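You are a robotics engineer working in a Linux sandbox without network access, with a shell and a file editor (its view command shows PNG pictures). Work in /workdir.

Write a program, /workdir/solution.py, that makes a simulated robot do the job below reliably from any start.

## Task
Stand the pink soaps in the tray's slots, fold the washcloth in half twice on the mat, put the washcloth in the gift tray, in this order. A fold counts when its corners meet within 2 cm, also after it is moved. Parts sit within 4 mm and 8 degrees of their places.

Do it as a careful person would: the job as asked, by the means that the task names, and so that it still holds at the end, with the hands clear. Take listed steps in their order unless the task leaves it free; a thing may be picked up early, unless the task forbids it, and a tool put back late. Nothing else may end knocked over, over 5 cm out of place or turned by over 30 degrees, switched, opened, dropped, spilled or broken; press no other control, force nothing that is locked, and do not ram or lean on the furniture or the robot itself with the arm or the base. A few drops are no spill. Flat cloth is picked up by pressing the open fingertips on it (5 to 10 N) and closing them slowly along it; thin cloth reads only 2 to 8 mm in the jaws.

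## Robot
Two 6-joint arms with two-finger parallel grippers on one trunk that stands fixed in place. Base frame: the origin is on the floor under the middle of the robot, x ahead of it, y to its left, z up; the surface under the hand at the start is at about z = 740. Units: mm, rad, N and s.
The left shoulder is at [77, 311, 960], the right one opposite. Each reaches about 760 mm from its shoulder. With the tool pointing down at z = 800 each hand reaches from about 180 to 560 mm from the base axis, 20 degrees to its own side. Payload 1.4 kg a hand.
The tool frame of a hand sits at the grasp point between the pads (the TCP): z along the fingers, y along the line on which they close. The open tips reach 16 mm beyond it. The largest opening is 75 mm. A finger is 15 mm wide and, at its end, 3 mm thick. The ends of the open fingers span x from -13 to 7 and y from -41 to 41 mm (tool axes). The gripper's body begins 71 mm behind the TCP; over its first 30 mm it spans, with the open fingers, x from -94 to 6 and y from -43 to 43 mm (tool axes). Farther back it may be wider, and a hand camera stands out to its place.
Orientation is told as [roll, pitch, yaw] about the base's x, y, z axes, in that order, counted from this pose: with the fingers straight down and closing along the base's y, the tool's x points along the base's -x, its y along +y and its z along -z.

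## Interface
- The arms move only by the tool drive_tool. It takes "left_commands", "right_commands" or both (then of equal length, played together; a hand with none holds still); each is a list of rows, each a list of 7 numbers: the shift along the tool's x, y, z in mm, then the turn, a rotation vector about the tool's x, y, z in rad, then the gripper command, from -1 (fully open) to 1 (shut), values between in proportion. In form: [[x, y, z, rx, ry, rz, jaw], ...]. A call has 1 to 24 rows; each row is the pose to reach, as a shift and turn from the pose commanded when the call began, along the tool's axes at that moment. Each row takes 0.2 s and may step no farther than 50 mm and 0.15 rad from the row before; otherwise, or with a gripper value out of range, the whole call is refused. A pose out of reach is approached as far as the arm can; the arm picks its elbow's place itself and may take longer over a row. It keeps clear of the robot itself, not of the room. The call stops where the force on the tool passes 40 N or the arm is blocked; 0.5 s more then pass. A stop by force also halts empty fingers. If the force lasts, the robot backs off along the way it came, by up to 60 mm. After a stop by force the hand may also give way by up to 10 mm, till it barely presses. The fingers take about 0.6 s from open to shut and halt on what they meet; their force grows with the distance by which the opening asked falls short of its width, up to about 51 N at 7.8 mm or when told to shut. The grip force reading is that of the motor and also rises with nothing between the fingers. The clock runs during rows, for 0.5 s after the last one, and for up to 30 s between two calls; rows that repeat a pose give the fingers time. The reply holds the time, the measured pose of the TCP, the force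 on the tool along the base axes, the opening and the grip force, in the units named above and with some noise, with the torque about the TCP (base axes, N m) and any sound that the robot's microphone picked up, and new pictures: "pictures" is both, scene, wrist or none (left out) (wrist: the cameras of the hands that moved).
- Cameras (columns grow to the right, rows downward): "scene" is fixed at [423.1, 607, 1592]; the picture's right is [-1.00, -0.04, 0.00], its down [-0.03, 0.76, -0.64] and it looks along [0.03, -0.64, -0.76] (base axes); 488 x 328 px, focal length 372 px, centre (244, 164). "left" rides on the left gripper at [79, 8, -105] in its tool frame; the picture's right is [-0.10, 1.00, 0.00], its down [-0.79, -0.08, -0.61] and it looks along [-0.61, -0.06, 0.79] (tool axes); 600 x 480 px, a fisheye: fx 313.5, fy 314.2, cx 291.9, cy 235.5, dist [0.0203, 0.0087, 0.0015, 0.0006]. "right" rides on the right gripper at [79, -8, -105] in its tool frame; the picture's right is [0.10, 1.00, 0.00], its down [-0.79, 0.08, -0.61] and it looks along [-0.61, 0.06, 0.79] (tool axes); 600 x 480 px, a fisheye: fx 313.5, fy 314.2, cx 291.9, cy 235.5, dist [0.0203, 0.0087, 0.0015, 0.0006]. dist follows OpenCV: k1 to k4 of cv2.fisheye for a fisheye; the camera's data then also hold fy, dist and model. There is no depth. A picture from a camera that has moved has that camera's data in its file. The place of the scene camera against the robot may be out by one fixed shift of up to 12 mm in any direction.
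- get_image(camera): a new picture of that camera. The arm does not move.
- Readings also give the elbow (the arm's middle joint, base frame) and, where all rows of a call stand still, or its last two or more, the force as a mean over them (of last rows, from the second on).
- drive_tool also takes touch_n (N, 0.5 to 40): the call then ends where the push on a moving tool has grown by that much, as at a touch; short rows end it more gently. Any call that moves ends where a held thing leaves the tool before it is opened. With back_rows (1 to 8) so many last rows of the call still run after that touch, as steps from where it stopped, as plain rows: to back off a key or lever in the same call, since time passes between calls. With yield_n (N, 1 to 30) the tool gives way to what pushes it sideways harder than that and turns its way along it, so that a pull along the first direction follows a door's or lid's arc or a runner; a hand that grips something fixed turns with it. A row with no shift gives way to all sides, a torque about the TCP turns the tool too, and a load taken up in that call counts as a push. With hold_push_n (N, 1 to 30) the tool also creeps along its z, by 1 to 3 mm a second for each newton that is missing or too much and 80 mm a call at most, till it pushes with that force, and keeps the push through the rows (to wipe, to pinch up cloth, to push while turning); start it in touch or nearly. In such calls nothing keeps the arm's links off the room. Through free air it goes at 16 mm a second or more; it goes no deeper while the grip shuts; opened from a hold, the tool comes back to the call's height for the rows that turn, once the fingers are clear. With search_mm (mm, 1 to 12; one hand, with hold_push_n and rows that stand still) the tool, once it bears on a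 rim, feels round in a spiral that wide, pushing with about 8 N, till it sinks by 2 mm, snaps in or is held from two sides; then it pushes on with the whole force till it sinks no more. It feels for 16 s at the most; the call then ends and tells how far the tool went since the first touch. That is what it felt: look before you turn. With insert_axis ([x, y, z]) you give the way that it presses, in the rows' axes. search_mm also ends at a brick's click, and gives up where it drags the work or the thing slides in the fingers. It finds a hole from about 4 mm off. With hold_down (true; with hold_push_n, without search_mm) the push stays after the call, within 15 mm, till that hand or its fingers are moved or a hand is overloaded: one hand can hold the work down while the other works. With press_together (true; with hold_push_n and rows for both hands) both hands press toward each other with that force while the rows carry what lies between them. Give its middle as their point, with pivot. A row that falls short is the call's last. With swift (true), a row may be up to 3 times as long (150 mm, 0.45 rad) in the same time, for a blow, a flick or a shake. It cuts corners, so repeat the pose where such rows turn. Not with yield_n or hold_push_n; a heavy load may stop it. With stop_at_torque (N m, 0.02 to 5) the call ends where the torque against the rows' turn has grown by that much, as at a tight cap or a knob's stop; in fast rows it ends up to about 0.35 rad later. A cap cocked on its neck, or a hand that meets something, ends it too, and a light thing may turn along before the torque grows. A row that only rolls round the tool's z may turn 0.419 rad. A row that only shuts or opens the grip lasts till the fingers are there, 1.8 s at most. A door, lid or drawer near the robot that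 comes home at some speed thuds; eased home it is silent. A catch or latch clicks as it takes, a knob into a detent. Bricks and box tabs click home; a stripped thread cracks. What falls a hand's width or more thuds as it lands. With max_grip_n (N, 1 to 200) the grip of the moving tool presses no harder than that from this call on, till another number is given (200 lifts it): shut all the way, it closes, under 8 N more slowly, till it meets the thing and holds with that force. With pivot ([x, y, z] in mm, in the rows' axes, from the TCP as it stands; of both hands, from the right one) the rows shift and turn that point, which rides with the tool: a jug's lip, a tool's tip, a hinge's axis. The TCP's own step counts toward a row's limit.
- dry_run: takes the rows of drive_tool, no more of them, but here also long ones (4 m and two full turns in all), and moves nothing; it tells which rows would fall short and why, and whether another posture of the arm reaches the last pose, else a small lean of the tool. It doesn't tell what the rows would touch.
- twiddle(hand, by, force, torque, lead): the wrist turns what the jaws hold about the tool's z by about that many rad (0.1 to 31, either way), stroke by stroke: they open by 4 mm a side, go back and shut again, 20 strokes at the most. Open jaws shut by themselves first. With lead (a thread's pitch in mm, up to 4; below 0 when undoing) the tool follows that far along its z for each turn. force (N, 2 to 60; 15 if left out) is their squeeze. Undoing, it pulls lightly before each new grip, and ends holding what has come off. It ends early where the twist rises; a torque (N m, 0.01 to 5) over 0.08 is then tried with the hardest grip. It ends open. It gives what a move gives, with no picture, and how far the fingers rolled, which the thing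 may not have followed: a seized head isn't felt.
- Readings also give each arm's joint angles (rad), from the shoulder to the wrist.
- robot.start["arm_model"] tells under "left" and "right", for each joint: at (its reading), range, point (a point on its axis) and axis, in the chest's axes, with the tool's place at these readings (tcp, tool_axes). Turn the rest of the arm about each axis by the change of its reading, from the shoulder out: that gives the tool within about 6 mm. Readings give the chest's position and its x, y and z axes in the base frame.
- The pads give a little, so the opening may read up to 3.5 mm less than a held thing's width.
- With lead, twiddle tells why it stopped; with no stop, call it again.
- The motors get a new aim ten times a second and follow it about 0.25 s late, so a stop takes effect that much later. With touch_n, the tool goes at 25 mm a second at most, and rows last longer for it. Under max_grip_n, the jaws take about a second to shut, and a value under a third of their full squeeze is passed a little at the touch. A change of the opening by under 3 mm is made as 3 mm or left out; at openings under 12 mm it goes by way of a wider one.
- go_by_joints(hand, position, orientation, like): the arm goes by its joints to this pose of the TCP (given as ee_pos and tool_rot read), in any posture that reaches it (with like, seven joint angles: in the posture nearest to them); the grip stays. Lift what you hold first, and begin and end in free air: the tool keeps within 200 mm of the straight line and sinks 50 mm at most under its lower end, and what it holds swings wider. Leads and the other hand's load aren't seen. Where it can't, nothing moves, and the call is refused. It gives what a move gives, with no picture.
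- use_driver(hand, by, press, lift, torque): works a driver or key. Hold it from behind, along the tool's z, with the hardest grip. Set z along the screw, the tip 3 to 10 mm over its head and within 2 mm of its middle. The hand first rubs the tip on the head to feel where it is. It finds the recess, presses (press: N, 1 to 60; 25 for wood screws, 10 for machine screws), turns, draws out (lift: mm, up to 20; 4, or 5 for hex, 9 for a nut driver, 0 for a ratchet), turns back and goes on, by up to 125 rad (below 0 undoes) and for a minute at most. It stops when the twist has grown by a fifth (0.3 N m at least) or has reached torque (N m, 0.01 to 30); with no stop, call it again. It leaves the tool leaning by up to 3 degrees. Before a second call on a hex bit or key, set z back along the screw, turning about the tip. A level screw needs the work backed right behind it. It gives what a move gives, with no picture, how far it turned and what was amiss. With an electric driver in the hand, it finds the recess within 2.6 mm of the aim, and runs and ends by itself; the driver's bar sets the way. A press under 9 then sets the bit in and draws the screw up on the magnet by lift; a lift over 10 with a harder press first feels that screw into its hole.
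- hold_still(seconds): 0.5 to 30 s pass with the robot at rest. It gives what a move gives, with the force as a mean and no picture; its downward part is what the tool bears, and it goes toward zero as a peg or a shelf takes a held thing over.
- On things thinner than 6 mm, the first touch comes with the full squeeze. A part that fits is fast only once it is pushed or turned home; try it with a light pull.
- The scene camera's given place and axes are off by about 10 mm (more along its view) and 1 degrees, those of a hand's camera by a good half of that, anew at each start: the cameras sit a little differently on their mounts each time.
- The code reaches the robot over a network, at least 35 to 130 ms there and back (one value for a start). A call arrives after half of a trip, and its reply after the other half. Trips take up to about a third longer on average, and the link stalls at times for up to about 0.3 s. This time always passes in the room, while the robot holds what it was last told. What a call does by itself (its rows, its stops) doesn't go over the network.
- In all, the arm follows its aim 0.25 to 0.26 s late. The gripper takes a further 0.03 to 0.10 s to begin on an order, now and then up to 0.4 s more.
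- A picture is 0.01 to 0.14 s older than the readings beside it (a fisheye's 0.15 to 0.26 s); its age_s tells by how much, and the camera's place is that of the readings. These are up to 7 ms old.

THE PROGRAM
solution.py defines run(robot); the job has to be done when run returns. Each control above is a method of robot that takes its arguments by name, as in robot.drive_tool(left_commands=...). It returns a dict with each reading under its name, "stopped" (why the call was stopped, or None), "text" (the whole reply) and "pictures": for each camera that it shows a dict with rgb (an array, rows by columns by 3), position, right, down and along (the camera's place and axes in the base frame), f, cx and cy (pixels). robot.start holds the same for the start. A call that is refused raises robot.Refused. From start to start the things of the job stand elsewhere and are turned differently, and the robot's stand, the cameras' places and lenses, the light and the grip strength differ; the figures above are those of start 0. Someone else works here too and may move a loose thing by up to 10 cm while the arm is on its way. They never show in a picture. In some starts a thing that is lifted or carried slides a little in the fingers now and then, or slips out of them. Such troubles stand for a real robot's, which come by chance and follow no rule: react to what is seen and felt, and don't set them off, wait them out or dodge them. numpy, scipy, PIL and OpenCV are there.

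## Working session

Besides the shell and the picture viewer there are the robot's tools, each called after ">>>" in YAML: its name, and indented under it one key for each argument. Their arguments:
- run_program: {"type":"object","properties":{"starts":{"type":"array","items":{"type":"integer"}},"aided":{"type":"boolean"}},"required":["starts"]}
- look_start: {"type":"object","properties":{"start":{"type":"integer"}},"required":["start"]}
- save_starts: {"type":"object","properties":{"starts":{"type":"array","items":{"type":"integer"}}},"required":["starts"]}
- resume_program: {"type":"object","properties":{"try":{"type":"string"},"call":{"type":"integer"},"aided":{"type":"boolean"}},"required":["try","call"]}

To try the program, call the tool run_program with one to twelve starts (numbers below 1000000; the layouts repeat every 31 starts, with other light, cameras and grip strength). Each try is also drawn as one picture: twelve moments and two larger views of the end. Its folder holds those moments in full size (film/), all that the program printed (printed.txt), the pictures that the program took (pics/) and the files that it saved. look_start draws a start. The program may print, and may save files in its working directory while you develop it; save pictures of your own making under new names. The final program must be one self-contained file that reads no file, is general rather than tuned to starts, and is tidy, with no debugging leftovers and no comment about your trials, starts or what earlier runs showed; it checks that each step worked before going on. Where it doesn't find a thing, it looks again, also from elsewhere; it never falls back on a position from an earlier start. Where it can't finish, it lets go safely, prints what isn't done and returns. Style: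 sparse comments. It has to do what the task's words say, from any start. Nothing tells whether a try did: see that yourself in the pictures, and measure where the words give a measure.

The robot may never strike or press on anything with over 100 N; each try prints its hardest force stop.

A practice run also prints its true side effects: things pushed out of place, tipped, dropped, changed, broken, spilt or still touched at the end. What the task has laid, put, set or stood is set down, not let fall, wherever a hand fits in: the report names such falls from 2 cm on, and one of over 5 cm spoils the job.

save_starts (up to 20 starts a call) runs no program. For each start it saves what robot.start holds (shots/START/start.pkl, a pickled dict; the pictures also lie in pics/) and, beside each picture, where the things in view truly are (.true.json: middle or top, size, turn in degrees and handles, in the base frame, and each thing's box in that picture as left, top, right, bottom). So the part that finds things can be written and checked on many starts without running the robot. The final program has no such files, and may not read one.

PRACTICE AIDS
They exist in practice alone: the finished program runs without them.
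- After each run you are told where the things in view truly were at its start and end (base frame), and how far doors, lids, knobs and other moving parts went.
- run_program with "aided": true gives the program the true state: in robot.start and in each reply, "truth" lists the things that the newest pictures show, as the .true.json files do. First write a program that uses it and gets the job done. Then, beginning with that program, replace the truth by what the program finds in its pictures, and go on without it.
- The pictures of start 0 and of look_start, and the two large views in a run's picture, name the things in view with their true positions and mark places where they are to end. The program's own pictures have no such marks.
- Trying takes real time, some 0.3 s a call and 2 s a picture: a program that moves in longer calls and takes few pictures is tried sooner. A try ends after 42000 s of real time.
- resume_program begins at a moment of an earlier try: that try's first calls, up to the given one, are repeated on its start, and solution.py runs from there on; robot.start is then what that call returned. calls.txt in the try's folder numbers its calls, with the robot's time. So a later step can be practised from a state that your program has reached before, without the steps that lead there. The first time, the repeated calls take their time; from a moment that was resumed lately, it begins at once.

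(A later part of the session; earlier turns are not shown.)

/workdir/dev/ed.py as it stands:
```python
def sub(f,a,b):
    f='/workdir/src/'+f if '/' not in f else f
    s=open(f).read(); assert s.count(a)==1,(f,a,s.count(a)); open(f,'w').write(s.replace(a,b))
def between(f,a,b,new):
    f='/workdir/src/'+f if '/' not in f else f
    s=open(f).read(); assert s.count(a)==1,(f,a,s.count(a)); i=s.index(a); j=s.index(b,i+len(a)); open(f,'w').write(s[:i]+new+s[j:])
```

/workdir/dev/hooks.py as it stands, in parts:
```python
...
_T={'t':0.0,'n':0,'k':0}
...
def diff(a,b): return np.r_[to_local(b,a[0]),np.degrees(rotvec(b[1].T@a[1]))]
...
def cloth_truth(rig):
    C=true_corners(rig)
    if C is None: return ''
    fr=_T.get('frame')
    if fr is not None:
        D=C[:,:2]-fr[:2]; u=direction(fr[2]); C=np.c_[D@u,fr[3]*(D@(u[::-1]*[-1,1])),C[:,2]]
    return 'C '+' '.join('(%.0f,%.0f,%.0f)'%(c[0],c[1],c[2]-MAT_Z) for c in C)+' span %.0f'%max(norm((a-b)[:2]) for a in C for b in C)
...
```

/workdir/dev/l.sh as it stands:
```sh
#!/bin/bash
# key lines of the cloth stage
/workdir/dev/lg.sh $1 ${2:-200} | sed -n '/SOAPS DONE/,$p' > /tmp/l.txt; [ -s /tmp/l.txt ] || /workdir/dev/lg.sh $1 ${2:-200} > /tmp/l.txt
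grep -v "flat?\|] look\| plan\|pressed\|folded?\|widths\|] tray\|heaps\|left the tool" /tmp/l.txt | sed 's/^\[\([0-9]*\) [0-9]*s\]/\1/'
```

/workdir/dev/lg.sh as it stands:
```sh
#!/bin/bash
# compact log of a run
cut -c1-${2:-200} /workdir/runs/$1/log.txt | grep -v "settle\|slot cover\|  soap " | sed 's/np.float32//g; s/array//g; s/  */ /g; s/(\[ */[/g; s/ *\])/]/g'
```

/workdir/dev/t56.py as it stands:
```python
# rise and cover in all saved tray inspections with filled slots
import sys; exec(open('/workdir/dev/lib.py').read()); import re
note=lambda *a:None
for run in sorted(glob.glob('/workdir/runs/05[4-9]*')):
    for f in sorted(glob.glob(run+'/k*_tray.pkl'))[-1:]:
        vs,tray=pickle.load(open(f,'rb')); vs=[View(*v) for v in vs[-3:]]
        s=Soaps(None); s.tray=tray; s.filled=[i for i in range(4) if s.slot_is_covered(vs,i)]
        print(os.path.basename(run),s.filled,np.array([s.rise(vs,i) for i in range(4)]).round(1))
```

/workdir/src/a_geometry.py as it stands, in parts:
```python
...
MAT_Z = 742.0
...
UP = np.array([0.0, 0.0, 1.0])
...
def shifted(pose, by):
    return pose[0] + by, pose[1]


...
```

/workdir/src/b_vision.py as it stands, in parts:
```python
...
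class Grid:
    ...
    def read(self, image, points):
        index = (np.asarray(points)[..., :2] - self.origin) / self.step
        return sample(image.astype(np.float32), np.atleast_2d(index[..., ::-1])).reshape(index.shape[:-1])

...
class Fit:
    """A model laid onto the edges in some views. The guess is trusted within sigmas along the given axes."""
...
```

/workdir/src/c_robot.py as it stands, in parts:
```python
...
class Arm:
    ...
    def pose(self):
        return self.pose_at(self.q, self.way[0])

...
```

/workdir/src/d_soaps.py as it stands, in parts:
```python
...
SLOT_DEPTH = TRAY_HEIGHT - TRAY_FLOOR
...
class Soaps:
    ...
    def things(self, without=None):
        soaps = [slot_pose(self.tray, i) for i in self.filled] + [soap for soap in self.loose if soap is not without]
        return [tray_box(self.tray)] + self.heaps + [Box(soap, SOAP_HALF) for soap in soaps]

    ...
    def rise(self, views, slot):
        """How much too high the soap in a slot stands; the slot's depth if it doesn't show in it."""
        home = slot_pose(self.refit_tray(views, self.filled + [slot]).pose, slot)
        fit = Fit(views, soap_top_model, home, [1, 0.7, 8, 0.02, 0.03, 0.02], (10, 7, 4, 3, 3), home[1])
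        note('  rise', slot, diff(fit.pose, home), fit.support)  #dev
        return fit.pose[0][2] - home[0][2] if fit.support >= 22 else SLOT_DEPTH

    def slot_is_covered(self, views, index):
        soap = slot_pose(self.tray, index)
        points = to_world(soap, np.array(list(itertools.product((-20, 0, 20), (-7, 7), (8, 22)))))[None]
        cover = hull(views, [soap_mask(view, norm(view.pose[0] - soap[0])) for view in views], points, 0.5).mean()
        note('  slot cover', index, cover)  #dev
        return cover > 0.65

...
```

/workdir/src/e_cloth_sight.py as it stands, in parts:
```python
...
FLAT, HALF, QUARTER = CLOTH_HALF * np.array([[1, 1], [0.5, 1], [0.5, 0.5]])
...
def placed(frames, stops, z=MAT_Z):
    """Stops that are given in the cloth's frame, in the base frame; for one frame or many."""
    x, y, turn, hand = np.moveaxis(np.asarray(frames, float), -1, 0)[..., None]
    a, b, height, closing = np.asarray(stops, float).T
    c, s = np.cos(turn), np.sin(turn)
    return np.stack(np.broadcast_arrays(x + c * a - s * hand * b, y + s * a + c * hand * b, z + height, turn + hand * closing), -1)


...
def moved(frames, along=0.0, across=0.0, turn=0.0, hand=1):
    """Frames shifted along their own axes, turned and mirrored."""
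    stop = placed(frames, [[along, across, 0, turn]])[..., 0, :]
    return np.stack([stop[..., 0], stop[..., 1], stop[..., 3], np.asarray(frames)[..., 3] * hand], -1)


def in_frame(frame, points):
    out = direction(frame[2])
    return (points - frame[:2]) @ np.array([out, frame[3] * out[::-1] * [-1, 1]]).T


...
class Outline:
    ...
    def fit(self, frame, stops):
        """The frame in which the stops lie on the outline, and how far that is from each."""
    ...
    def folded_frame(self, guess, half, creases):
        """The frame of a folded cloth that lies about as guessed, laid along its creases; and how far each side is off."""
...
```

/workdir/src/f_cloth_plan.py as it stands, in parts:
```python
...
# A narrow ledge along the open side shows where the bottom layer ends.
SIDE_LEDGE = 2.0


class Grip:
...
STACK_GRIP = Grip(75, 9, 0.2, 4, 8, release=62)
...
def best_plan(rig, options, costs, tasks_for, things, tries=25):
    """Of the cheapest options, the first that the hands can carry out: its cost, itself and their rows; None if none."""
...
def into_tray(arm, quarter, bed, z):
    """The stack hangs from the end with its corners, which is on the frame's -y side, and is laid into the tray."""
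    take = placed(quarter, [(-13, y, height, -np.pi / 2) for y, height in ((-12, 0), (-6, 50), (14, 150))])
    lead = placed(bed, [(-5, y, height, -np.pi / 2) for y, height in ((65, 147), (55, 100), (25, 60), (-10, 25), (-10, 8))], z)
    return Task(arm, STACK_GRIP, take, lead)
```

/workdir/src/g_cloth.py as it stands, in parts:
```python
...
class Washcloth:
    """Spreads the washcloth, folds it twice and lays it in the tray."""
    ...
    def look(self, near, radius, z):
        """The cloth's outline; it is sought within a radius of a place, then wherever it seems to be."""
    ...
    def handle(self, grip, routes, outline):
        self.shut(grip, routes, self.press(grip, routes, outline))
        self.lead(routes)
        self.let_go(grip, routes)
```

```bash
cd /workdir && for r in 057_start3 057_start23; do echo == $r; dev/l.sh $r 200 | grep -v "tray?\|^[0-9]* shut\|^[0-9]* led\|slot cover" | cut -c1-190; done
```

```text
== 057_start3
198 SOAPS DONE
208 SPREAD [[423.36, 82.35], [337.8 , -34.76]]
238 FLAT C (-140,136,4) (-133,-136,13) (136,-139,3) (135,133,4) span 390
239 FOLD 1 1.00 C (-140,136,4) (-133,-136,13) (136,-139,3) (135,133,4) span 390
277 HALF [437.78 46.17 -0.04 1. ] C (-77,130,5) (-49,-144,17) (-64,-134,6) (-55,143,5) span 287
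281 seen [-71.9 129.5] [-52.9 141.5] ledges -0.0 12.0 true (-77,130,5) (-55,143,5)
285 seen [ -52.9 -147.4] [ -64.1 -147.9] ledges 11.2 0.5 true (-64,-134,6) (-49,-144,17)
295 stroked [-20. 44.] [27. 1.] short [ 3.95 -2.55] z 5.97 [-8.9 3.3 4.1] C (-65,127,7) (-51,-137,17) (-64,-130,6) (-49,142,5) span 279
299 seen [-58.4 127.9] [-47.4 143. ] ledges -0.0 15.1 true (-48,142,5) (-60,124,10)
303 seen [ -54.1 -138.7] [ -63.7 -138.5] ledges 9.6 -0.2 true (-64,-130,6) (-51,-136,17)
313 stroked [-20. 44.] [0. 8.] short [-0.23 0.93] z 6.53 [ 2.8 -4.1 0.7] C (-59,127,8) (-53,-132,17) (-64,-130,5) (-48,143,5) span 275
317 seen [-59.1 135. ] [-49.1 145. ] ledges 0.0 10.0 true (-48,143,5) (-59,131,8)
321 seen [ -55.7 -135.1] [ -65. -135.1] ledges 9.3 -0.0 true (-64,-130,5) (-52,-132,17)
331 stroked [-20. 44.] [17. -1.] short [ 5.58 -2.71] z 5.72 [-7.3 2.1 3.2] C (-57,130,9) (-53,-129,17) (-64,-130,5) (-48,143,5) span 273
335 seen [-57.1 132. ] [-50.4 143.1] ledges -0.6 11.2 true (-48,143,5) (-56,130,10)
339 seen [ -53.4 -130.9] [ -61.4 -130.1] ledges 8.0 -0.7 true (-64,-130,5) (-53,-129,17)
349 stroked [-20. 44.] [13. 1.] short [ 2.64 -2.01] z 5.29 [-7.8 3.1 4.3] C (-53,128,10) (-54,-127,18) (-65,-127,5) (-47,141,5) span 268
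353 seen [-54.1 132. ] [-48.4 143.2] ledges -0.2 11.2 true (-47,142,5) (-54,129,10)
357 seen [ -56. -128.3] [ -63.5 -127.3] ledges 7.5 -0.9 true (-65,-127,5) (-54,-127,17)
358 FOLD 2 [451.37 52.07 -0.07 1. ] 1.16 C (-71,120,10) (-63,-135,17) (-74,-136,5) (-65,134,5) span 269
380 QUARTER [448.7 -28.66 -0.07 1. ] C (-68,-76,14) (-68,-57,11) (-77,-55,6) (-69,-66,23) span 22
383 SURPRISE a corner of the washcloth can't be made out
393 QUARTER [443.47 -27.91 -0.08 1. ] C (-63,-77,14) (-62,-57,11) (-71,-56,6) (-63,-67,23) span 22
396 seen [-62.9 -68.8] [-69.7 -53. ] [-70.9 -57.1] [-62.9 -79.1] true (-71,-56,6) (-62,-57,11) (-63,-77,14) (-63,-67,23)
396 spread 27.0
406 stroked [-24. -11.] [-8. 18.] short [0.14 2.72] z 14.21 [-4.4 -5.4 2.8] C (-64,-72,16) (-62,-54,13) (-71,-56,6) (-66,-60,25) span 17
410 seen [-70.4 -61.1] [-69.7 -53. ] [-72.1 -59.1] [-66.4 -74.1] true (-71,-56,6) (-63,-56,11) (-65,-73,14) (-69,-60,22)
410 spread 21.4
419 stroked [-21. -10.] [-1. 10.] short [1.31 2.09] z 14.70 [ 0.3 -2.6 2.9] C (-64,-72,16) (-62,-55,12) (-71,-56,6) (-68,-59,25) span 17
423 seen [-71.1 -60. ] [-69.7 -53. ] [-71.4 -58.4] [-64.9 -73.4] true (-71,-56,6) (-63,-56,11) (-65,-73,14) (-70,-60,22)
423 spread 21.0
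432 stroked [-19. -10.] [1. 9.] short [1.31 3.63] z 14.32 [-3.5 -6.9 2.8] C (-65,-73,16) (-62,-55,13) (-71,-56,6) (-69,-58,25) span 18
436 seen [-72.7 -60.6] [-69.7 -53. ] [-74.1 -60.4] [-66.4 -75.1] true (-71,-56,6) (-63,-56,11) (-65,-73,14) (-71,-59,22)
436 spread 22.4
436 UNFOLD
461 SPREAD [[507.32, 77.04], [386.38, -56.53]]
485 DRAG [[579.91, -37.22]]
506 SPREAD [[598.11, 68.45], [444.86, -43.7]]
508 SURPRISE the washcloth is no longer where it was
518 DRAG [[473.91, 76.31]]
540 SPREAD [[476.26, 208.42], [455.79, -13.03]]
566 SPREAD [[501.95, 226.87], [380.53, 28.8]]
590 SPREAD [[415.89, 210.48], [366.48, -15.71]]
619 FLAT C (136,-136,10) (-138,-139,3) (-139,138,4) (133,136,11) span 388
620 FOLD 1 1.00 C (136,-136,10) (-138,-139,3) (-139,138,4) (133,136,11) span 388
652 HALF [433.99 44.66 -0.01 1. ] C (-60,-138,3) (-66,-136,10) (-64,138,20) (-42,125,0) span 276
659 seen [-62.2 137.8] [-54.1 137.8] ledges 0.0 0.1 true (-42,125,0) (-64,138,20)
666 seen [ -64.9 -136.7] [ -58.9 -137.2] ledges -0.0 0.5 true (-60,-138,3) (-66,-136,10)
674 stroked [-20. -92.] [ 0. -16.] short [-0.79 -0.39] z 7.27 [ 3.1 3.4 -0.3] C (-60,-139,3) (-64,-148,10) (-67,126,21) (-42,126,0) span 274
679 seen [-63.9 124.4] [-43.9 136.2] ledges -0.3 11.8 true (-42,126,0) (-67,126,21)
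686 seen [ -65.2 -151. ] [ -58.9 -151.2] ledges -0.3 0.2 true (-60,-138,3) (-64,-149,8)
696 stroked [-20. 48.] [28. 1.] short [ 4.09 -2.95] z 5.86 [-7.1 2.5 4.4] C (-60,-137,3) (-65,-141,8) (-57,122,22) (-42,126,0) span 267
700 seen [-59.3 124.3] [-46.4 138.8] ledges -0.9 14.4 true (-42,126,0) (-54,121,21)
707 seen [ -65.2 -141.6] [ -60.1 -142. ] ledges -0.3 0.4 true (-60,-137,3) (-65,-140,9)
717 stroked [-20. 48.] [20. 4.] short [ 3.63 -2.17] z 5.45 [-8.9 2.5 2.9] C (-60,-136,3) (-67,-135,9) (-50,120,22) (-41,128,0) span 264
721 seen [-51.6 123.8] [-54.6 139.7] ledges 3.0 15.9 true (-53,138,1) (-52,120,15)
728 seen [ -67.9 -136.7] [ -61.6 -136.8] ledges 0.0 0.0 true (-60,-136,3) (-67,-135,9)
738 stroked [-20. 48.] [-2. 9.] short [-0.31 0.58] z 6.69 [ 1.4 -2.9 1. ] C (-60,-136,3) (-67,-134,9) (-52,127,15) (-53,138,1) span 274
742 seen [-48.1 130.6] [-51.8 140.5] ledges 3.6 9.9 true (-53,138,1) (-52,129,15)
749 seen [ -65.8 -133.6] [ -60.6 -134.3] ledges 0.0 0.7 true (-60,-136,3) (-67,-134,10)
750 FOLD 2 [446.31 46.57 -0.06 1. ] -1.83 C (-66,-141,3) (-73,-140,10) (-70,124,15) (-72,133,1) span 274
772 QUARTER [439.28 -31.11 0.01 1. ] C (-68,-56,3) (-75,-54,9) (-68,-66,13) (-73,-58,27) span 14
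775 seen [-71.4 -59.5] [-68.2 -52.7] [-73.6 -54.1] [-67.1 -65.6] true (-68,-56,3) (-75,-54,9) (-68,-66,13) (-73,-58,27)
775 spread 13.2
786 STOW C (-68,-56,3) (-75,-54,9) (-68,-66,13) (-73,-58,27) span 14
809 IN TRAY [ 559.8 -315.22 6.96 1. ] C (-47,-59,6) (-65,-58,10) (-63,-61,16) (-71,-60,31) span 23
812 seen [-75.5 -63.4] [-74.5 -57.1] [-74.6 -62.6] [-74.4 -62.6] true (-47,-59,6) (-65,-58,10) (-63,-61,16) (-71,-60,31)
812 spread 6.3
== 057_start23
175 SOAPS DONE
185 SPREAD [[343.95, 69.71], [414.32, -116.81]]
209 SPREAD [[362.48, -59.42], [526.92, -171.83]]
234 SPREAD [[551.53, 90.39], [333.4 , 86.09]]
261 FLAT C (-136,-142,5) (-139,136,3) (138,139,3) (139,-130,11) span 393
262 FOLD 1 1.00 C (-136,-142,5) (-139,136,3) (138,139,3) (139,-130,11) span 393
291 HALF [391.46 -43.84 6.03 1. ] C (-52,-145,11) (-68,132,8) (-63,143,4) (-63,-130,3) span 289
295 seen [-69.9 134.8] [-64.1 144.4] ledges -0.0 9.6 true (-63,143,4) (-68,132,8)
299 seen [ -53.4 -145.2] [ -62.9 -145.6] ledges 9.5 0.3 true (-63,-130,3) (-52,-145,11)
300 FOLD 2 [399.12 -39.33 6.07 1. ] -1.72 C (-63,-150,11) (-71,128,8) (-65,139,4) (-74,-133,3) span 289
323 QUARTER [ 377.38 -109.64 6.08 1. ] C (-61,-72,11) (-65,-70,22) (-57,-58,30) (-69,-59,3) span 15
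326 seen [-54.6 -57.4] [-68.5 -63.4] [-68.4 -60.6] [-64.4 -70.1] true (-69,-59,3) (-61,-72,11) (-65,-70,22) (-57,-58,30)
326 spread 16.0
335 stroked [-29. -24.] [-16. -7.] short [-0.2 -0.45] z 17.66 [3.5 1.3 0.3] C (-65,-74,11) (-73,-73,23) (-70,-60,31) (-69,-60,3) span 14
339 seen [-71.9 -63.2] [-68.5 -63.4] [-74.1 -75.1] [-74.1 -75.1] true (-69,-60,3) (-65,-74,10) (-73,-72,22) (-71,-62,27)
339 spread 13.0
350 STOW C (-65,-74,10) (-73,-72,22) (-71,-62,27) (-69,-60,3) span 14
373 IN TRAY [ 418.01 -358.36 4.56 1. ] C (-62,-62,8) (-69,-70,17) (-68,-60,26) (-65,-50,6) span 20
376 seen [-63.3 -62.4] [-64.9 -68.5] [-64.9 -74.1] [-64.9 -73.9] true (-65,-50,6) (-62,-62,8) (-69,-70,17) (-68,-60,26)
376 spread 11.8
```

```bash
cd /workdir && cat > dev/t57.py <<'E'
# corners before and after the transfer, by layer (bottom first), relative to their mean
import glob,re,numpy as np,sys
np.set_printoptions(precision=0,suppress=True,linewidth=200)
def C(l): return np.array([list(map(float,m.split(','))) for m in re.findall(r'\((-?\d+,-?\d+,-?\d+)\)',l.split(' C ')[1])])
out=[]
for f in sorted(glob.glob('/workdir/runs/0[4-9]*/log.txt')+glob.glob('/workdir/runs/1*/log.txt')):
    if f.split('/')[-2]<(sys.argv[1] if len(sys.argv)>1 else '048'): continue
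    a=None
    for l in open(f):
        if 'STOW C' in l: a=C(l); mid=[]
        elif a is not None and '] shut' in l and ' C ' in l: mid=C(l); w=re.search(r'shut \(([\d.]+), (.*?)\) C',l).groups()
        elif a is not None and 'IN TRAY' in l and ' C ' in l:
            b=C(l); o=np.argsort(a[:,2]); sp=lambda c:max(np.hypot(*(p-q)[:2]) for p in c for q in c)
            d=(b-a)[o,:2]; d-=d[1:3].mean(0)
            fmt=lambda c:' '.join('%3.0f,%3.0f'%tuple(p[:2]) for p in c)
            print(f.split('/')[-2].ljust(12),'before',fmt(a[o]-a[o][1:3].mean(0)),'| change',fmt(d),'| %2.0f -> %2.0f'%(sp(a),sp(b)),'z',b[o,2],'w',w[0]); out.append(d); a=None
out=np.array(out); print('mean',out.mean(0).round().tolist(),'sd',out.std(0).round().tolist())
E
python3 dev/t57.py; for r in 057_start1 057_start7 057_start9 057_start25; do echo == $r; dev/l.sh $r 200 | grep "SPREAD\|DRAG\|HALF\|FOLD 2\|QUARTER\|STOW\|IN TRAY\|spread\|SURP\|UNFOLD\|stroked" | sed 's/\[.*\] //' | cut -c1-120; done
```

```text
050_start0   before  -4, 10   0, -2  -0,  2  -2, 12 | change   8,  1   2, -1  -2,  1  -0, -5 | 14 -> 15 z [ 7. 10. 17. 24.] w 13.0
053_start11  before  -3,  6   1, -3  -1,  3   0,  7 | change   4,-10   2,  3  -2, -3  -0, -6 | 10 ->  6 z [ 8. 13. 19. 25.] w 12.0
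053_start12  before   0,  9   0,  0   0,  0   0, 13 | change  -2,  2   2, -2  -2,  2  -2,  4 | 13 -> 18 z [ 9. 10. 18. 37.] w 12.6
053_start6   before   0, 16   0, -2  -0,  2  -2, 11 | change  14,-13   0, -1  -0,  1   0, -8 | 18 -> 15 z [ 8.  8. 21. 28.] w 11.0
054_start21  before  -1, 10  -3, -0   3,  0  -1, 14 | change   6, -6   2, -0  -2,  0  -5, -0 | 15 -> 16 z [ 9. 11. 17. 27.] w 11.5
054_start22  before  -1,  4   1, -6  -1,  6   2, 12 | change   2, -0   2,  2  -2, -2  -5,  2 | 17 -> 18 z [ 8. 22. 22. 32.] w 11.9
054_start4   before  -2,  7  -4, -6   4,  6  -2, 11 | change   5,-14  -1,  9   1, -9   0,-11 | 17 -> 12 z [ 6. 11. 21. 31.] w 10.8
054_start8   before  -3, 12  -1,  2   1, -2   2, 10 | change   2, -3   2,  0  -2,  0  -4,  2 | 15 -> 13 z [ 7. 12. 20. 24.] w 11.0
057_start1   before   0,  9   1,  1  -1, -1   2, 10 | change   7, -2   2, -2  -2,  2 -10,  2 | 11 -> 16 z [ 8. 12. 16. 32.] w 11.2
057_start23  before   0, 13   4, -1  -4,  1  -2, 11 | change   0,  3  -0,  5   0, -5  -0, -5 | 15 -> 20 z [ 6.  8. 17. 26.] w 10.9
057_start25  before  10,  6  -3,  6   3, -6   0,  6 | change  -2,  4  -0, -2   0,  2  -6,  4 | 15 -> 18 z [ 7.  9. 19. 29.] w 8.8
057_start3   before   4,  4  -4,  6   4, -6  -2,  2 | change  14, -4   2, -4  -2,  4  -6, -2 | 14 -> 24 z [ 6. 10. 16. 31.] w 9.2
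057_start7   before  -4,  5   2, -1  -2,  1  -2, 14 | change   6, -0   0,  0   0, -0   0, -4 | 15 -> 10 z [ 6. 11. 17. 28.] w 11.2
057_start9   before   6,  5  -1, -2   1,  2   2,  9 | change  -1,  2  -1,  0   1, -0  -3, -2 | 11 -> 11 z [ 7. 11. 17. 24.] w 12.8
mean [[4.0, -3.0], [1.0, 1.0], [-1.0, -1.0], [-3.0, -2.0]] sd [[5.0, 6.0], [1.0, 3.0], [1.0, 3.0], [3.0, 4.0]]
== 057_start1
175 SPREAD [[322.48, 141.02], [401.62, -39.65]]
198 SPREAD [[460.49, 199.18], [336.51, 35.33]]
222 SPREAD [[520.46, 35.54], [298.33, -20.09]]
287 HALF C (-53,-141,7) (-65,-131,8) (-63,144,3) (-68,132,15) span 285
307 stroked C (-53,-141,7) (-65,-131,8) (-63,144,3) (-65,129,16) span 285
323 stroked C (-65,-139,9) (-65,-131,7) (-63,144,3) (-66,130,15) span 283
336 FOLD 2 -0.62 C (-72,-143,9) (-72,-135,6) (-67,140,3) (-71,125,15) span 283
358 QUARTER C (-64,-72,7) (-65,-64,4) (-63,-63,29) (-66,-74,12) span 12
361 spread 13.1
372 STOW C (-64,-72,7) (-65,-64,4) (-63,-63,29) (-66,-74,12) span 12
395 IN TRAY C (-68,-75,12) (-64,-68,8) (-79,-63,32) (-74,-74,16) span 16
399 spread 12.3
== 057_start7
221 SPREAD [[349.99, 18.12], [437.7 , -167.35]]
245 SPREAD [[567.89, 96.78], [402.44, -15.14]]
308 HALF C (-55,-134,14) (-51,141,13) (-58,138,4) (-62,-139,6) span 280
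322 stroked C (-55,-139,17) (-55,134,13) (-58,138,5) (-62,-139,6) span 277
337 stroked C (-57,-148,14) (-60,127,13) (-58,138,5) (-62,-139,6) span 286
345 FOLD 2 0.12 C (-65,-150,14) (-71,125,12) (-69,136,5) (-71,-141,5) span 286
365 QUARTER C (-65,-75,11) (-68,-73,17) (-68,-60,26) (-70,-69,5) span 15
368 spread 13.8
378 STOW C (-65,-75,11) (-68,-73,17) (-68,-60,26) (-70,-69,5) span 15
401 IN TRAY C (-66,-65,11) (-69,-64,17) (-69,-55,28) (-65,-60,6) span 10
404 spread 9.0
== 057_start9
203 SPREAD [[422.85, 137.14], [335.77, 22.77]]
267 HALF C (-56,138,14) (-63,-138,12) (-56,-142,2) (-50,136,4) span 279
290 stroked C (-61,127,15) (-64,-148,13) (-56,-142,2) (-50,136,4) span 284
311 stroked C (-61,126,15) (-64,-149,10) (-56,-142,2) (-50,136,4) span 286
332 stroked C (-50,121,16) (-63,-147,11) (-56,-142,2) (-43,133,7) span 281
353 stroked C (-51,125,16) (-63,-148,10) (-56,-142,2) (-44,134,6) span 283
365 FOLD 2 -3.35 C (-70,127,16) (-74,-147,11) (-67,-140,2) (-65,135,6) span 283
387 QUARTER C (-66,-66,14) (-68,-73,9) (-61,-68,3) (-61,-59,22) span 16
390 spread 16.2
400 stroked C (-66,-70,18) (-68,-73,13) (-61,-68,3) (-61,-65,28) span 11
405 spread 12.3
416 STOW C (-66,-71,14) (-68,-75,9) (-61,-68,3) (-65,-64,25) span 11
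440 IN TRAY C (-67,-70,17) (-71,-73,11) (-64,-64,7) (-70,-64,24) span 11
443 spread 8.0
== 057_start25
184 SPREAD [[368.37, 56.51], [429.28, -125.13]]
209 SPREAD [[536.36, 145.1], [374.28, 19.79]]
234 SPREAD [[594.92, 121.26], [380.7 , -17.59]]
259 SPREAD [[441.76, 54.24], [579.74, -69.16]]
283 SPREAD [[308.49, 105.65], [389.27, -101.91]]
353 HALF C (-49,-144,3) (-61,-143,9) (-65,135,10) (-60,131,1) span 280
374 stroked C (-49,-144,3) (-60,-148,10) (-68,128,10) (-60,131,1) span 279
398 stroked C (-49,-144,3) (-57,-158,9) (-74,116,10) (-60,131,1) span 289
421 stroked C (-49,-144,3) (-59,-153,8) (-61,116,14) (-60,131,1) span 284
434 FOLD 2 -1.38 C (-59,-140,3) (-69,-147,8) (-69,127,13) (-70,136,1) span 284
456 QUARTER C (-55,-59,3) (-68,-61,8) (-59,-79,15) (-60,-68,26) span 21
460 spread 21.2
470 stroked C (-55,-59,3) (-68,-59,7) (-62,-72,16) (-63,-59,28) span 15
474 spread 15.0
485 STOW C (-55,-59,3) (-68,-59,7) (-62,-72,16) (-65,-59,27) span 15
508 IN TRAY C (-51,-61,7) (-62,-67,9) (-55,-77,19) (-64,-61,29) span 18
511 spread 18.5
518 stroked C (-54,-64,7) (-64,-70,11) (-56,-80,21) (-62,-64,32) span 17
522 spread 16.7
528 stroked C (-56,-70,7) (-67,-76,11) (-57,-87,21) (-64,-70,32) span 18
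532 spread 17.9
539 stroked C (-59,-77,7) (-70,-83,11) (-58,-95,21) (-66,-78,31) span 18
543 SURPRISE a corner of the washcloth can't be made out
553 IN TRAY C (-59,-59,7) (-69,-65,11) (-59,-77,20) (-67,-61,30) span 18
556 spread 17.5
```

```bash
cd /workdir && cat > dev/t58.py <<'E'
# corners through the transfer (stow, shut, led, in tray), bottom first, relative to the middle two
import glob,re,numpy as np,sys
def C(l): return np.array([list(map(float,m.split(','))) for m in re.findall(r'\((-?\d+,-?\d+,-?\d+)\)',l.split(' C ')[1])])
def F(l): return np.array(list(map(float,re.search(r'\[([^\]]*)\] C',l).group(1).split())))
def ax(f): u=np.array([np.cos(f[2]),np.sin(f[2])]); return np.array([u,f[3]*u[::-1]*[-1,1]])
for f in sorted(glob.glob('/workdir/runs/*/log.txt')):
    if f.split('/')[-2]<(sys.argv[1] if len(sys.argv)>1 else '050'): continue
    a=None
    for l in open(f):
        if 'QUARTER [' in l and ' C ' in l: q=F(l)
        if 'STOW C' in l: a=C(l)
        elif a is not None and '] shut' in l and ' C ' in l: s=C(l); sl=re.search(r'array\(\[(.*?)\]',l).group(1)
        elif a is not None and '] led' in l and ' C ' in l: d=C(l)
        elif a is not None and '  plan' in l: lean=l.split("'right', ")[-1].strip()[:-2]
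        elif a is not None and 'IN TRAY [' in l and ' C ' in l:
            b=C(l); t=F(l); o=np.argsort(a[:,2]); d[:,:2]=(d[:,:2]@ax(q)+q[:2]-t[:2])@ax(t).T
            fmt=lambda c:' '.join('%3.0f'%v for v in c[o,0]-c[o][1:3,0].mean())+' /'+' '.join('%3.0f'%v for v in c[o,1]-c[o][1:3,1].mean())
            print(f.split('/')[-2].replace('_start','_').ljust(6),' | '.join(fmt(c) for c in (a,s,d,b)),'| led mid %3.0f %3.0f z'%tuple(d[o][1:3,:2].mean(0)),d[o,2].astype(int),'end %3.0f %3.0f'%tuple(b[o][1:3,:2].mean(0))); a=None
E
python3 dev/t58.py
```

```text
050_0   -4   0  -0  -2 / 10  -2   2  12 |  -8   2  -2  -6 / 16  -0   0   8 |   1   3  -3  -8 / 12   1  -1   6 |   4   2  -2  -2 / 12  -4   4   6 | led mid -47 -57 z [ 7 12 28 51] end -68 -70
053_11  -3   1  -1   0 /  6  -3   3   7 |  -1   5  -5  -9 / -6  -0   0  10 |   1   5  -5 -13 / -2   1  -1   5 |   2   2  -2  -0 / -4   0   0   1 | led mid -43 -40 z [ 8 16 32 45] end -66 -61
053_12   0   0   0   0 /  9   0   0  13 |  -2   2  -2 -17 /  8   0  -0  58 |  -3   0  -0 -16 /  7   1  -1  57 |  -2   2  -2  -2 / 12  -2   2  16 | led mid -48 -59 z [21 20 34 67] end -68 -76
053_6    0   0  -0  -2 / 16  -2   2  11 |  -5   2  -2  -6 / 12  -2   2   8 |  -2   3  -3  -3 /  7  -5   5  10 |  14   1  -1  -1 /  3  -3   3   3 | led mid -62 -31 z [28 26 45 57] end -70 -63
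054_21  -1  -3   3  -1 / 10  -0   0  14 |  -5  -2   2 -17 /  4  -2   2  21 |  -5  -1   1 -20 /  6  -2   2  31 |   5  -1   1  -6 /  4  -1   1  14 | led mid -47 -37 z [26 28 38 65] end -60 -74
054_22  -1   1  -1   2 /  4  -6   6  12 |   0   4  -4   8 /  1  -2   2  69 |   1   3  -3   8 /  0  -2   2  58 |   1   3  -3  -3 /  3  -3   3  14 | led mid -45 -47 z [26 34 50 74] end -66 -73
054_4   -2  -4   4  -2 /  7  -6   6  11 |   6   0  -0  -8 / -6  -2   2  42 |  24  -0   0   0 /-19  -4   4  46 |   2  -4   4  -2 / -7   3  -3   0 | led mid -53 -39 z [17 35 48 75] end -70 -61
054_8   -3  -1   1   2 / 12   2  -2  10 |  -1   3  -3  -4 / -4  -1   1  50 |  14   4  -4  -5 / -9   0  -0  44 |  -0   2  -2  -2 / 10   2  -2  12 | led mid -49 -48 z [24 29 43 76] end -66 -72
057_1    0   1  -1   2 /  9   1  -1  10 |  -4   5  -5 -11 /  0   0   0  48 |  11   7  -7 -32 / -2   1  -1  37 |   7   3  -3  -8 /  6  -0   0  12 | led mid -53 -55 z [16 21 28 56] end -71 -74
057_23   0   4  -4  -2 / 13  -1   1  11 |  -5   6  -6 -17 /  8   0  -0  44 |  -6   7  -7 -18 /  9   3  -3  30 |   0   4  -4  -2 / 16   4  -4   6 | led mid -42 -49 z [ 6 17 38 72] end -66 -66
057_25  10  -3   3   0 /  6   6  -6   6 |   1  -7   7 -19 /  7   0   0  40 |   6  -4   4 -23 /  5  -1   1  31 |   8  -4   4  -6 / 11   5  -5  11 | led mid -35 -52 z [19 30 53 64] end -58 -72
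057_3    4  -4   4  -2 /  4   6  -6   2 |  10  -4   4  -0 / -7   2  -2  20 |  21  -4   4   2 /-18   1  -1  21 |  17  -1   1  -7 /  0   2  -2  -0 | led mid -62 -33 z [24 28 32 72] end -64 -60
057_7   -4   2  -2  -2 /  5  -1   1  14 |   1   3  -3 -14 /  2   0  -0  46 |  -0   4  -4  -9 /  3  -1   1  40 |   2   2  -2  -2 /  4  -0   0  10 | led mid -49 -33 z [20 25 36 73] end -68 -64
057_9    6  -1   1   2 /  5  -2   2   9 |  10   4  -4  -8 /  4  -6   6  18 |  12   3  -3  -8 /  3  -4   4  13 |   5  -2   2  -1 /  8  -2   2   8 | led mid -51 -53 z [ 7 21 45 58] end -69 -72
```

```bash
cd /workdir && python3 - <<'E'
exec(open('dev/ed.py').read())
between('d_soaps.py','        fit = Fit(views, soap_top_model, home,','    def slot_is_covered','''        fit = max((Fit(views, soap_top_model, shifted(home, z * UP), [1, 0.7, 8, 0.02, 0.03, 0.02], (10, 7, 4, 3, 3), home[1]) for z in (0, SLOT_DEPTH)),
                  key=lambda fit: fit.support)
        note('  rise', slot, diff(fit.pose, home), fit.support)  #dev
        return fit.pose[0][2] - home[0][2] if fit.support >= 22 else SLOT_DEPTH

''')
sub('f_cloth_plan.py','take = placed(quarter, [(-13, y,','take = placed(quarter, [(STACK_X, y + STACK_Y,')
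sub('f_cloth_plan.py','lead = placed(bed, [(-5, y,','lead = placed(bed, [(STACK_X + 8, y + STACK_Y,')
sub('f_cloth_plan.py','SIDE_LEDGE = 2.0\n','SIDE_LEDGE = 2.0\nSTACK_X, STACK_Y = -13.0, 0.0\n')
E
python3 dev/t56.py
cat > exp/e33.py <<'E'
# full run with extra transfers on the mat before the stow
VARIANTS=[(-42,0,75,62),(-13,0,75,62),(-42,0,75,75),(-42,-11,64,64)]
def use(v):
    global STACK_X,STACK_Y
    STACK_X,STACK_Y,STACK_GRIP.opening,STACK_GRIP.release=v
_stow=Washcloth.stow
def stow(self,quarter,outline):
    if not _T.get('moved'):
        _T['moved']=True; home=quarter; arm=self.rig.right; S=int(__import__('re').search(r'start(\d+)',os.getcwd()).group(1))
        for k in range(8):
            v=VARIANTS[(k+S)%4]; use(v)
            _T['frame']=quarter; note('QUARTER',quarter,cloth_truth(self.rig)); note('VARIANT',v); note('STOW',cloth_truth(self.rig))
            beds=np.array([moved(home,-8,0),moved(home,-8,-20),moved(home,-8,20)])
            plan=best_plan(self.rig,beds,np.arange(3.0),lambda bed:[into_tray(arm,quarter,bed,MAT_Z)],self.things())
            if plan is None: note('NO PLAN'); continue
            self.handle(STACK_GRIP,plan[2],outline)
            outline=self.look(plan[1][:2],105,MAT_Z+9); quarter,off=outline.folded_frame(plan[1],QUARTER,range(2))
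            _T['frame']=quarter; note('IN TRAY',quarter,cloth_truth(self.rig),'turned %.0f'%np.degrees(quarter[2]-plan[1][2]),in_frame(plan[1],quarter[:2]))
        use(VARIANTS[0]); note('QUARTER',quarter,cloth_truth(self.rig)); note('VARIANT','tray')
    _T['no redo']=True
    _stow(self,quarter,outline)
Washcloth.stow=stow
E
python3 dev/build.py exp/e33.py; python3 dev/t55.py >/dev/null 2>&1
```

```text
054_start21 [0, 1, 2, 3] [ 1.2  0.9  0.5 -0.9]
054_start22 [0, 1, 2, 3] [-2.3 -1.3 -1.4  1.1]
054_start4 [0, 1, 2, 3] [0.8 0.5 3.  3.1]
054_start8 [0, 1, 2, 3] [ 3.4 -0.1  1.6 -0.5]
055_start21 [0, 1, 2, 3] [3.6 2.9 2.3 0.9]
057_start1 [0, 1, 2, 3] [0.7 0.8 1.6 1.4]
057_start23 [0, 1, 2, 3] [1.9 2.2 1.8 0.4]
057_start25 [0, 1, 2, 3] [2.8 3.4 3.  0.1]
057_start3 [0, 1, 2, 3] [-1.7 -2.6  7.8  3.1]
057_start7 [0, 1, 2, 3] [3.8 8.7 3.3 3.1]
057_start9 [0, 1, 2, 3] [ 0.4  0.3 -0.4 -0.8]
```

```bash
cd /workdir; ls; wc -l src/*.py; cat exp/e33.py
```

```text
ck
dev
exp
old
out
pics
runs
shots
solution.py
src
start0
   206 src/a_geometry.py
   499 src/b_vision.py
   521 src/c_robot.py
   367 src/d_soaps.py
   189 src/e_cloth_sight.py
   208 src/f_cloth_plan.py
   395 src/g_cloth.py
    20 src/h_main.py
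  2405 total
# full run with extra transfers on the mat before the stow
VARIANTS=[(-42,0,75,62),(-13,0,75,62),(-42,0,75,75),(-42,-11,64,64)]
def use(v):
    global STACK_X,STACK_Y
    STACK_X,STACK_Y,STACK_GRIP.opening,STACK_GRIP.release=v
_stow=Washcloth.stow
def stow(self,quarter,outline):
    if not _T.get('moved'):
        _T['moved']=True; home=quarter; arm=self.rig.right; S=int(__import__('re').search(r'start(\d+)',os.getcwd()).group(1))
        for k in range(8):
            v=VARIANTS[(k+S)%4]; use(v)
            _T['frame']=quarter; note('QUARTER',quarter,cloth_truth(self.rig)); note('VARIANT',v); note('STOW',cloth_truth(self.rig))
            beds=np.array([moved(home,-8,0),moved(home,-8,-20),moved(home,-8,20)])
            plan=best_plan(self.rig,beds,np.arange(3.0),lambda bed:[into_tray(arm,quarter,bed,MAT_Z)],self.things())
            if plan is None: note('NO PLAN'); continue
            self.handle(STACK_GRIP,plan[2],outline)
            outline=self.look(plan[1][:2],105,MAT_Z+9); quarter,off=outline.folded_frame(plan[1],QUARTER,range(2))
            _T['frame']=quarter; note('IN TRAY',quarter,cloth_truth(self.rig),'turned %.0f'%np.degrees(quarter[2]-plan[1][2]),in_frame(plan[1],quarter[:2]))
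        use(VARIANTS[0]); note('QUARTER',quarter,cloth_truth(self.rig)); note('VARIANT','tray')
    _T['no redo']=True
    _stow(self,quarter,outline)
Washcloth.stow=stow
```

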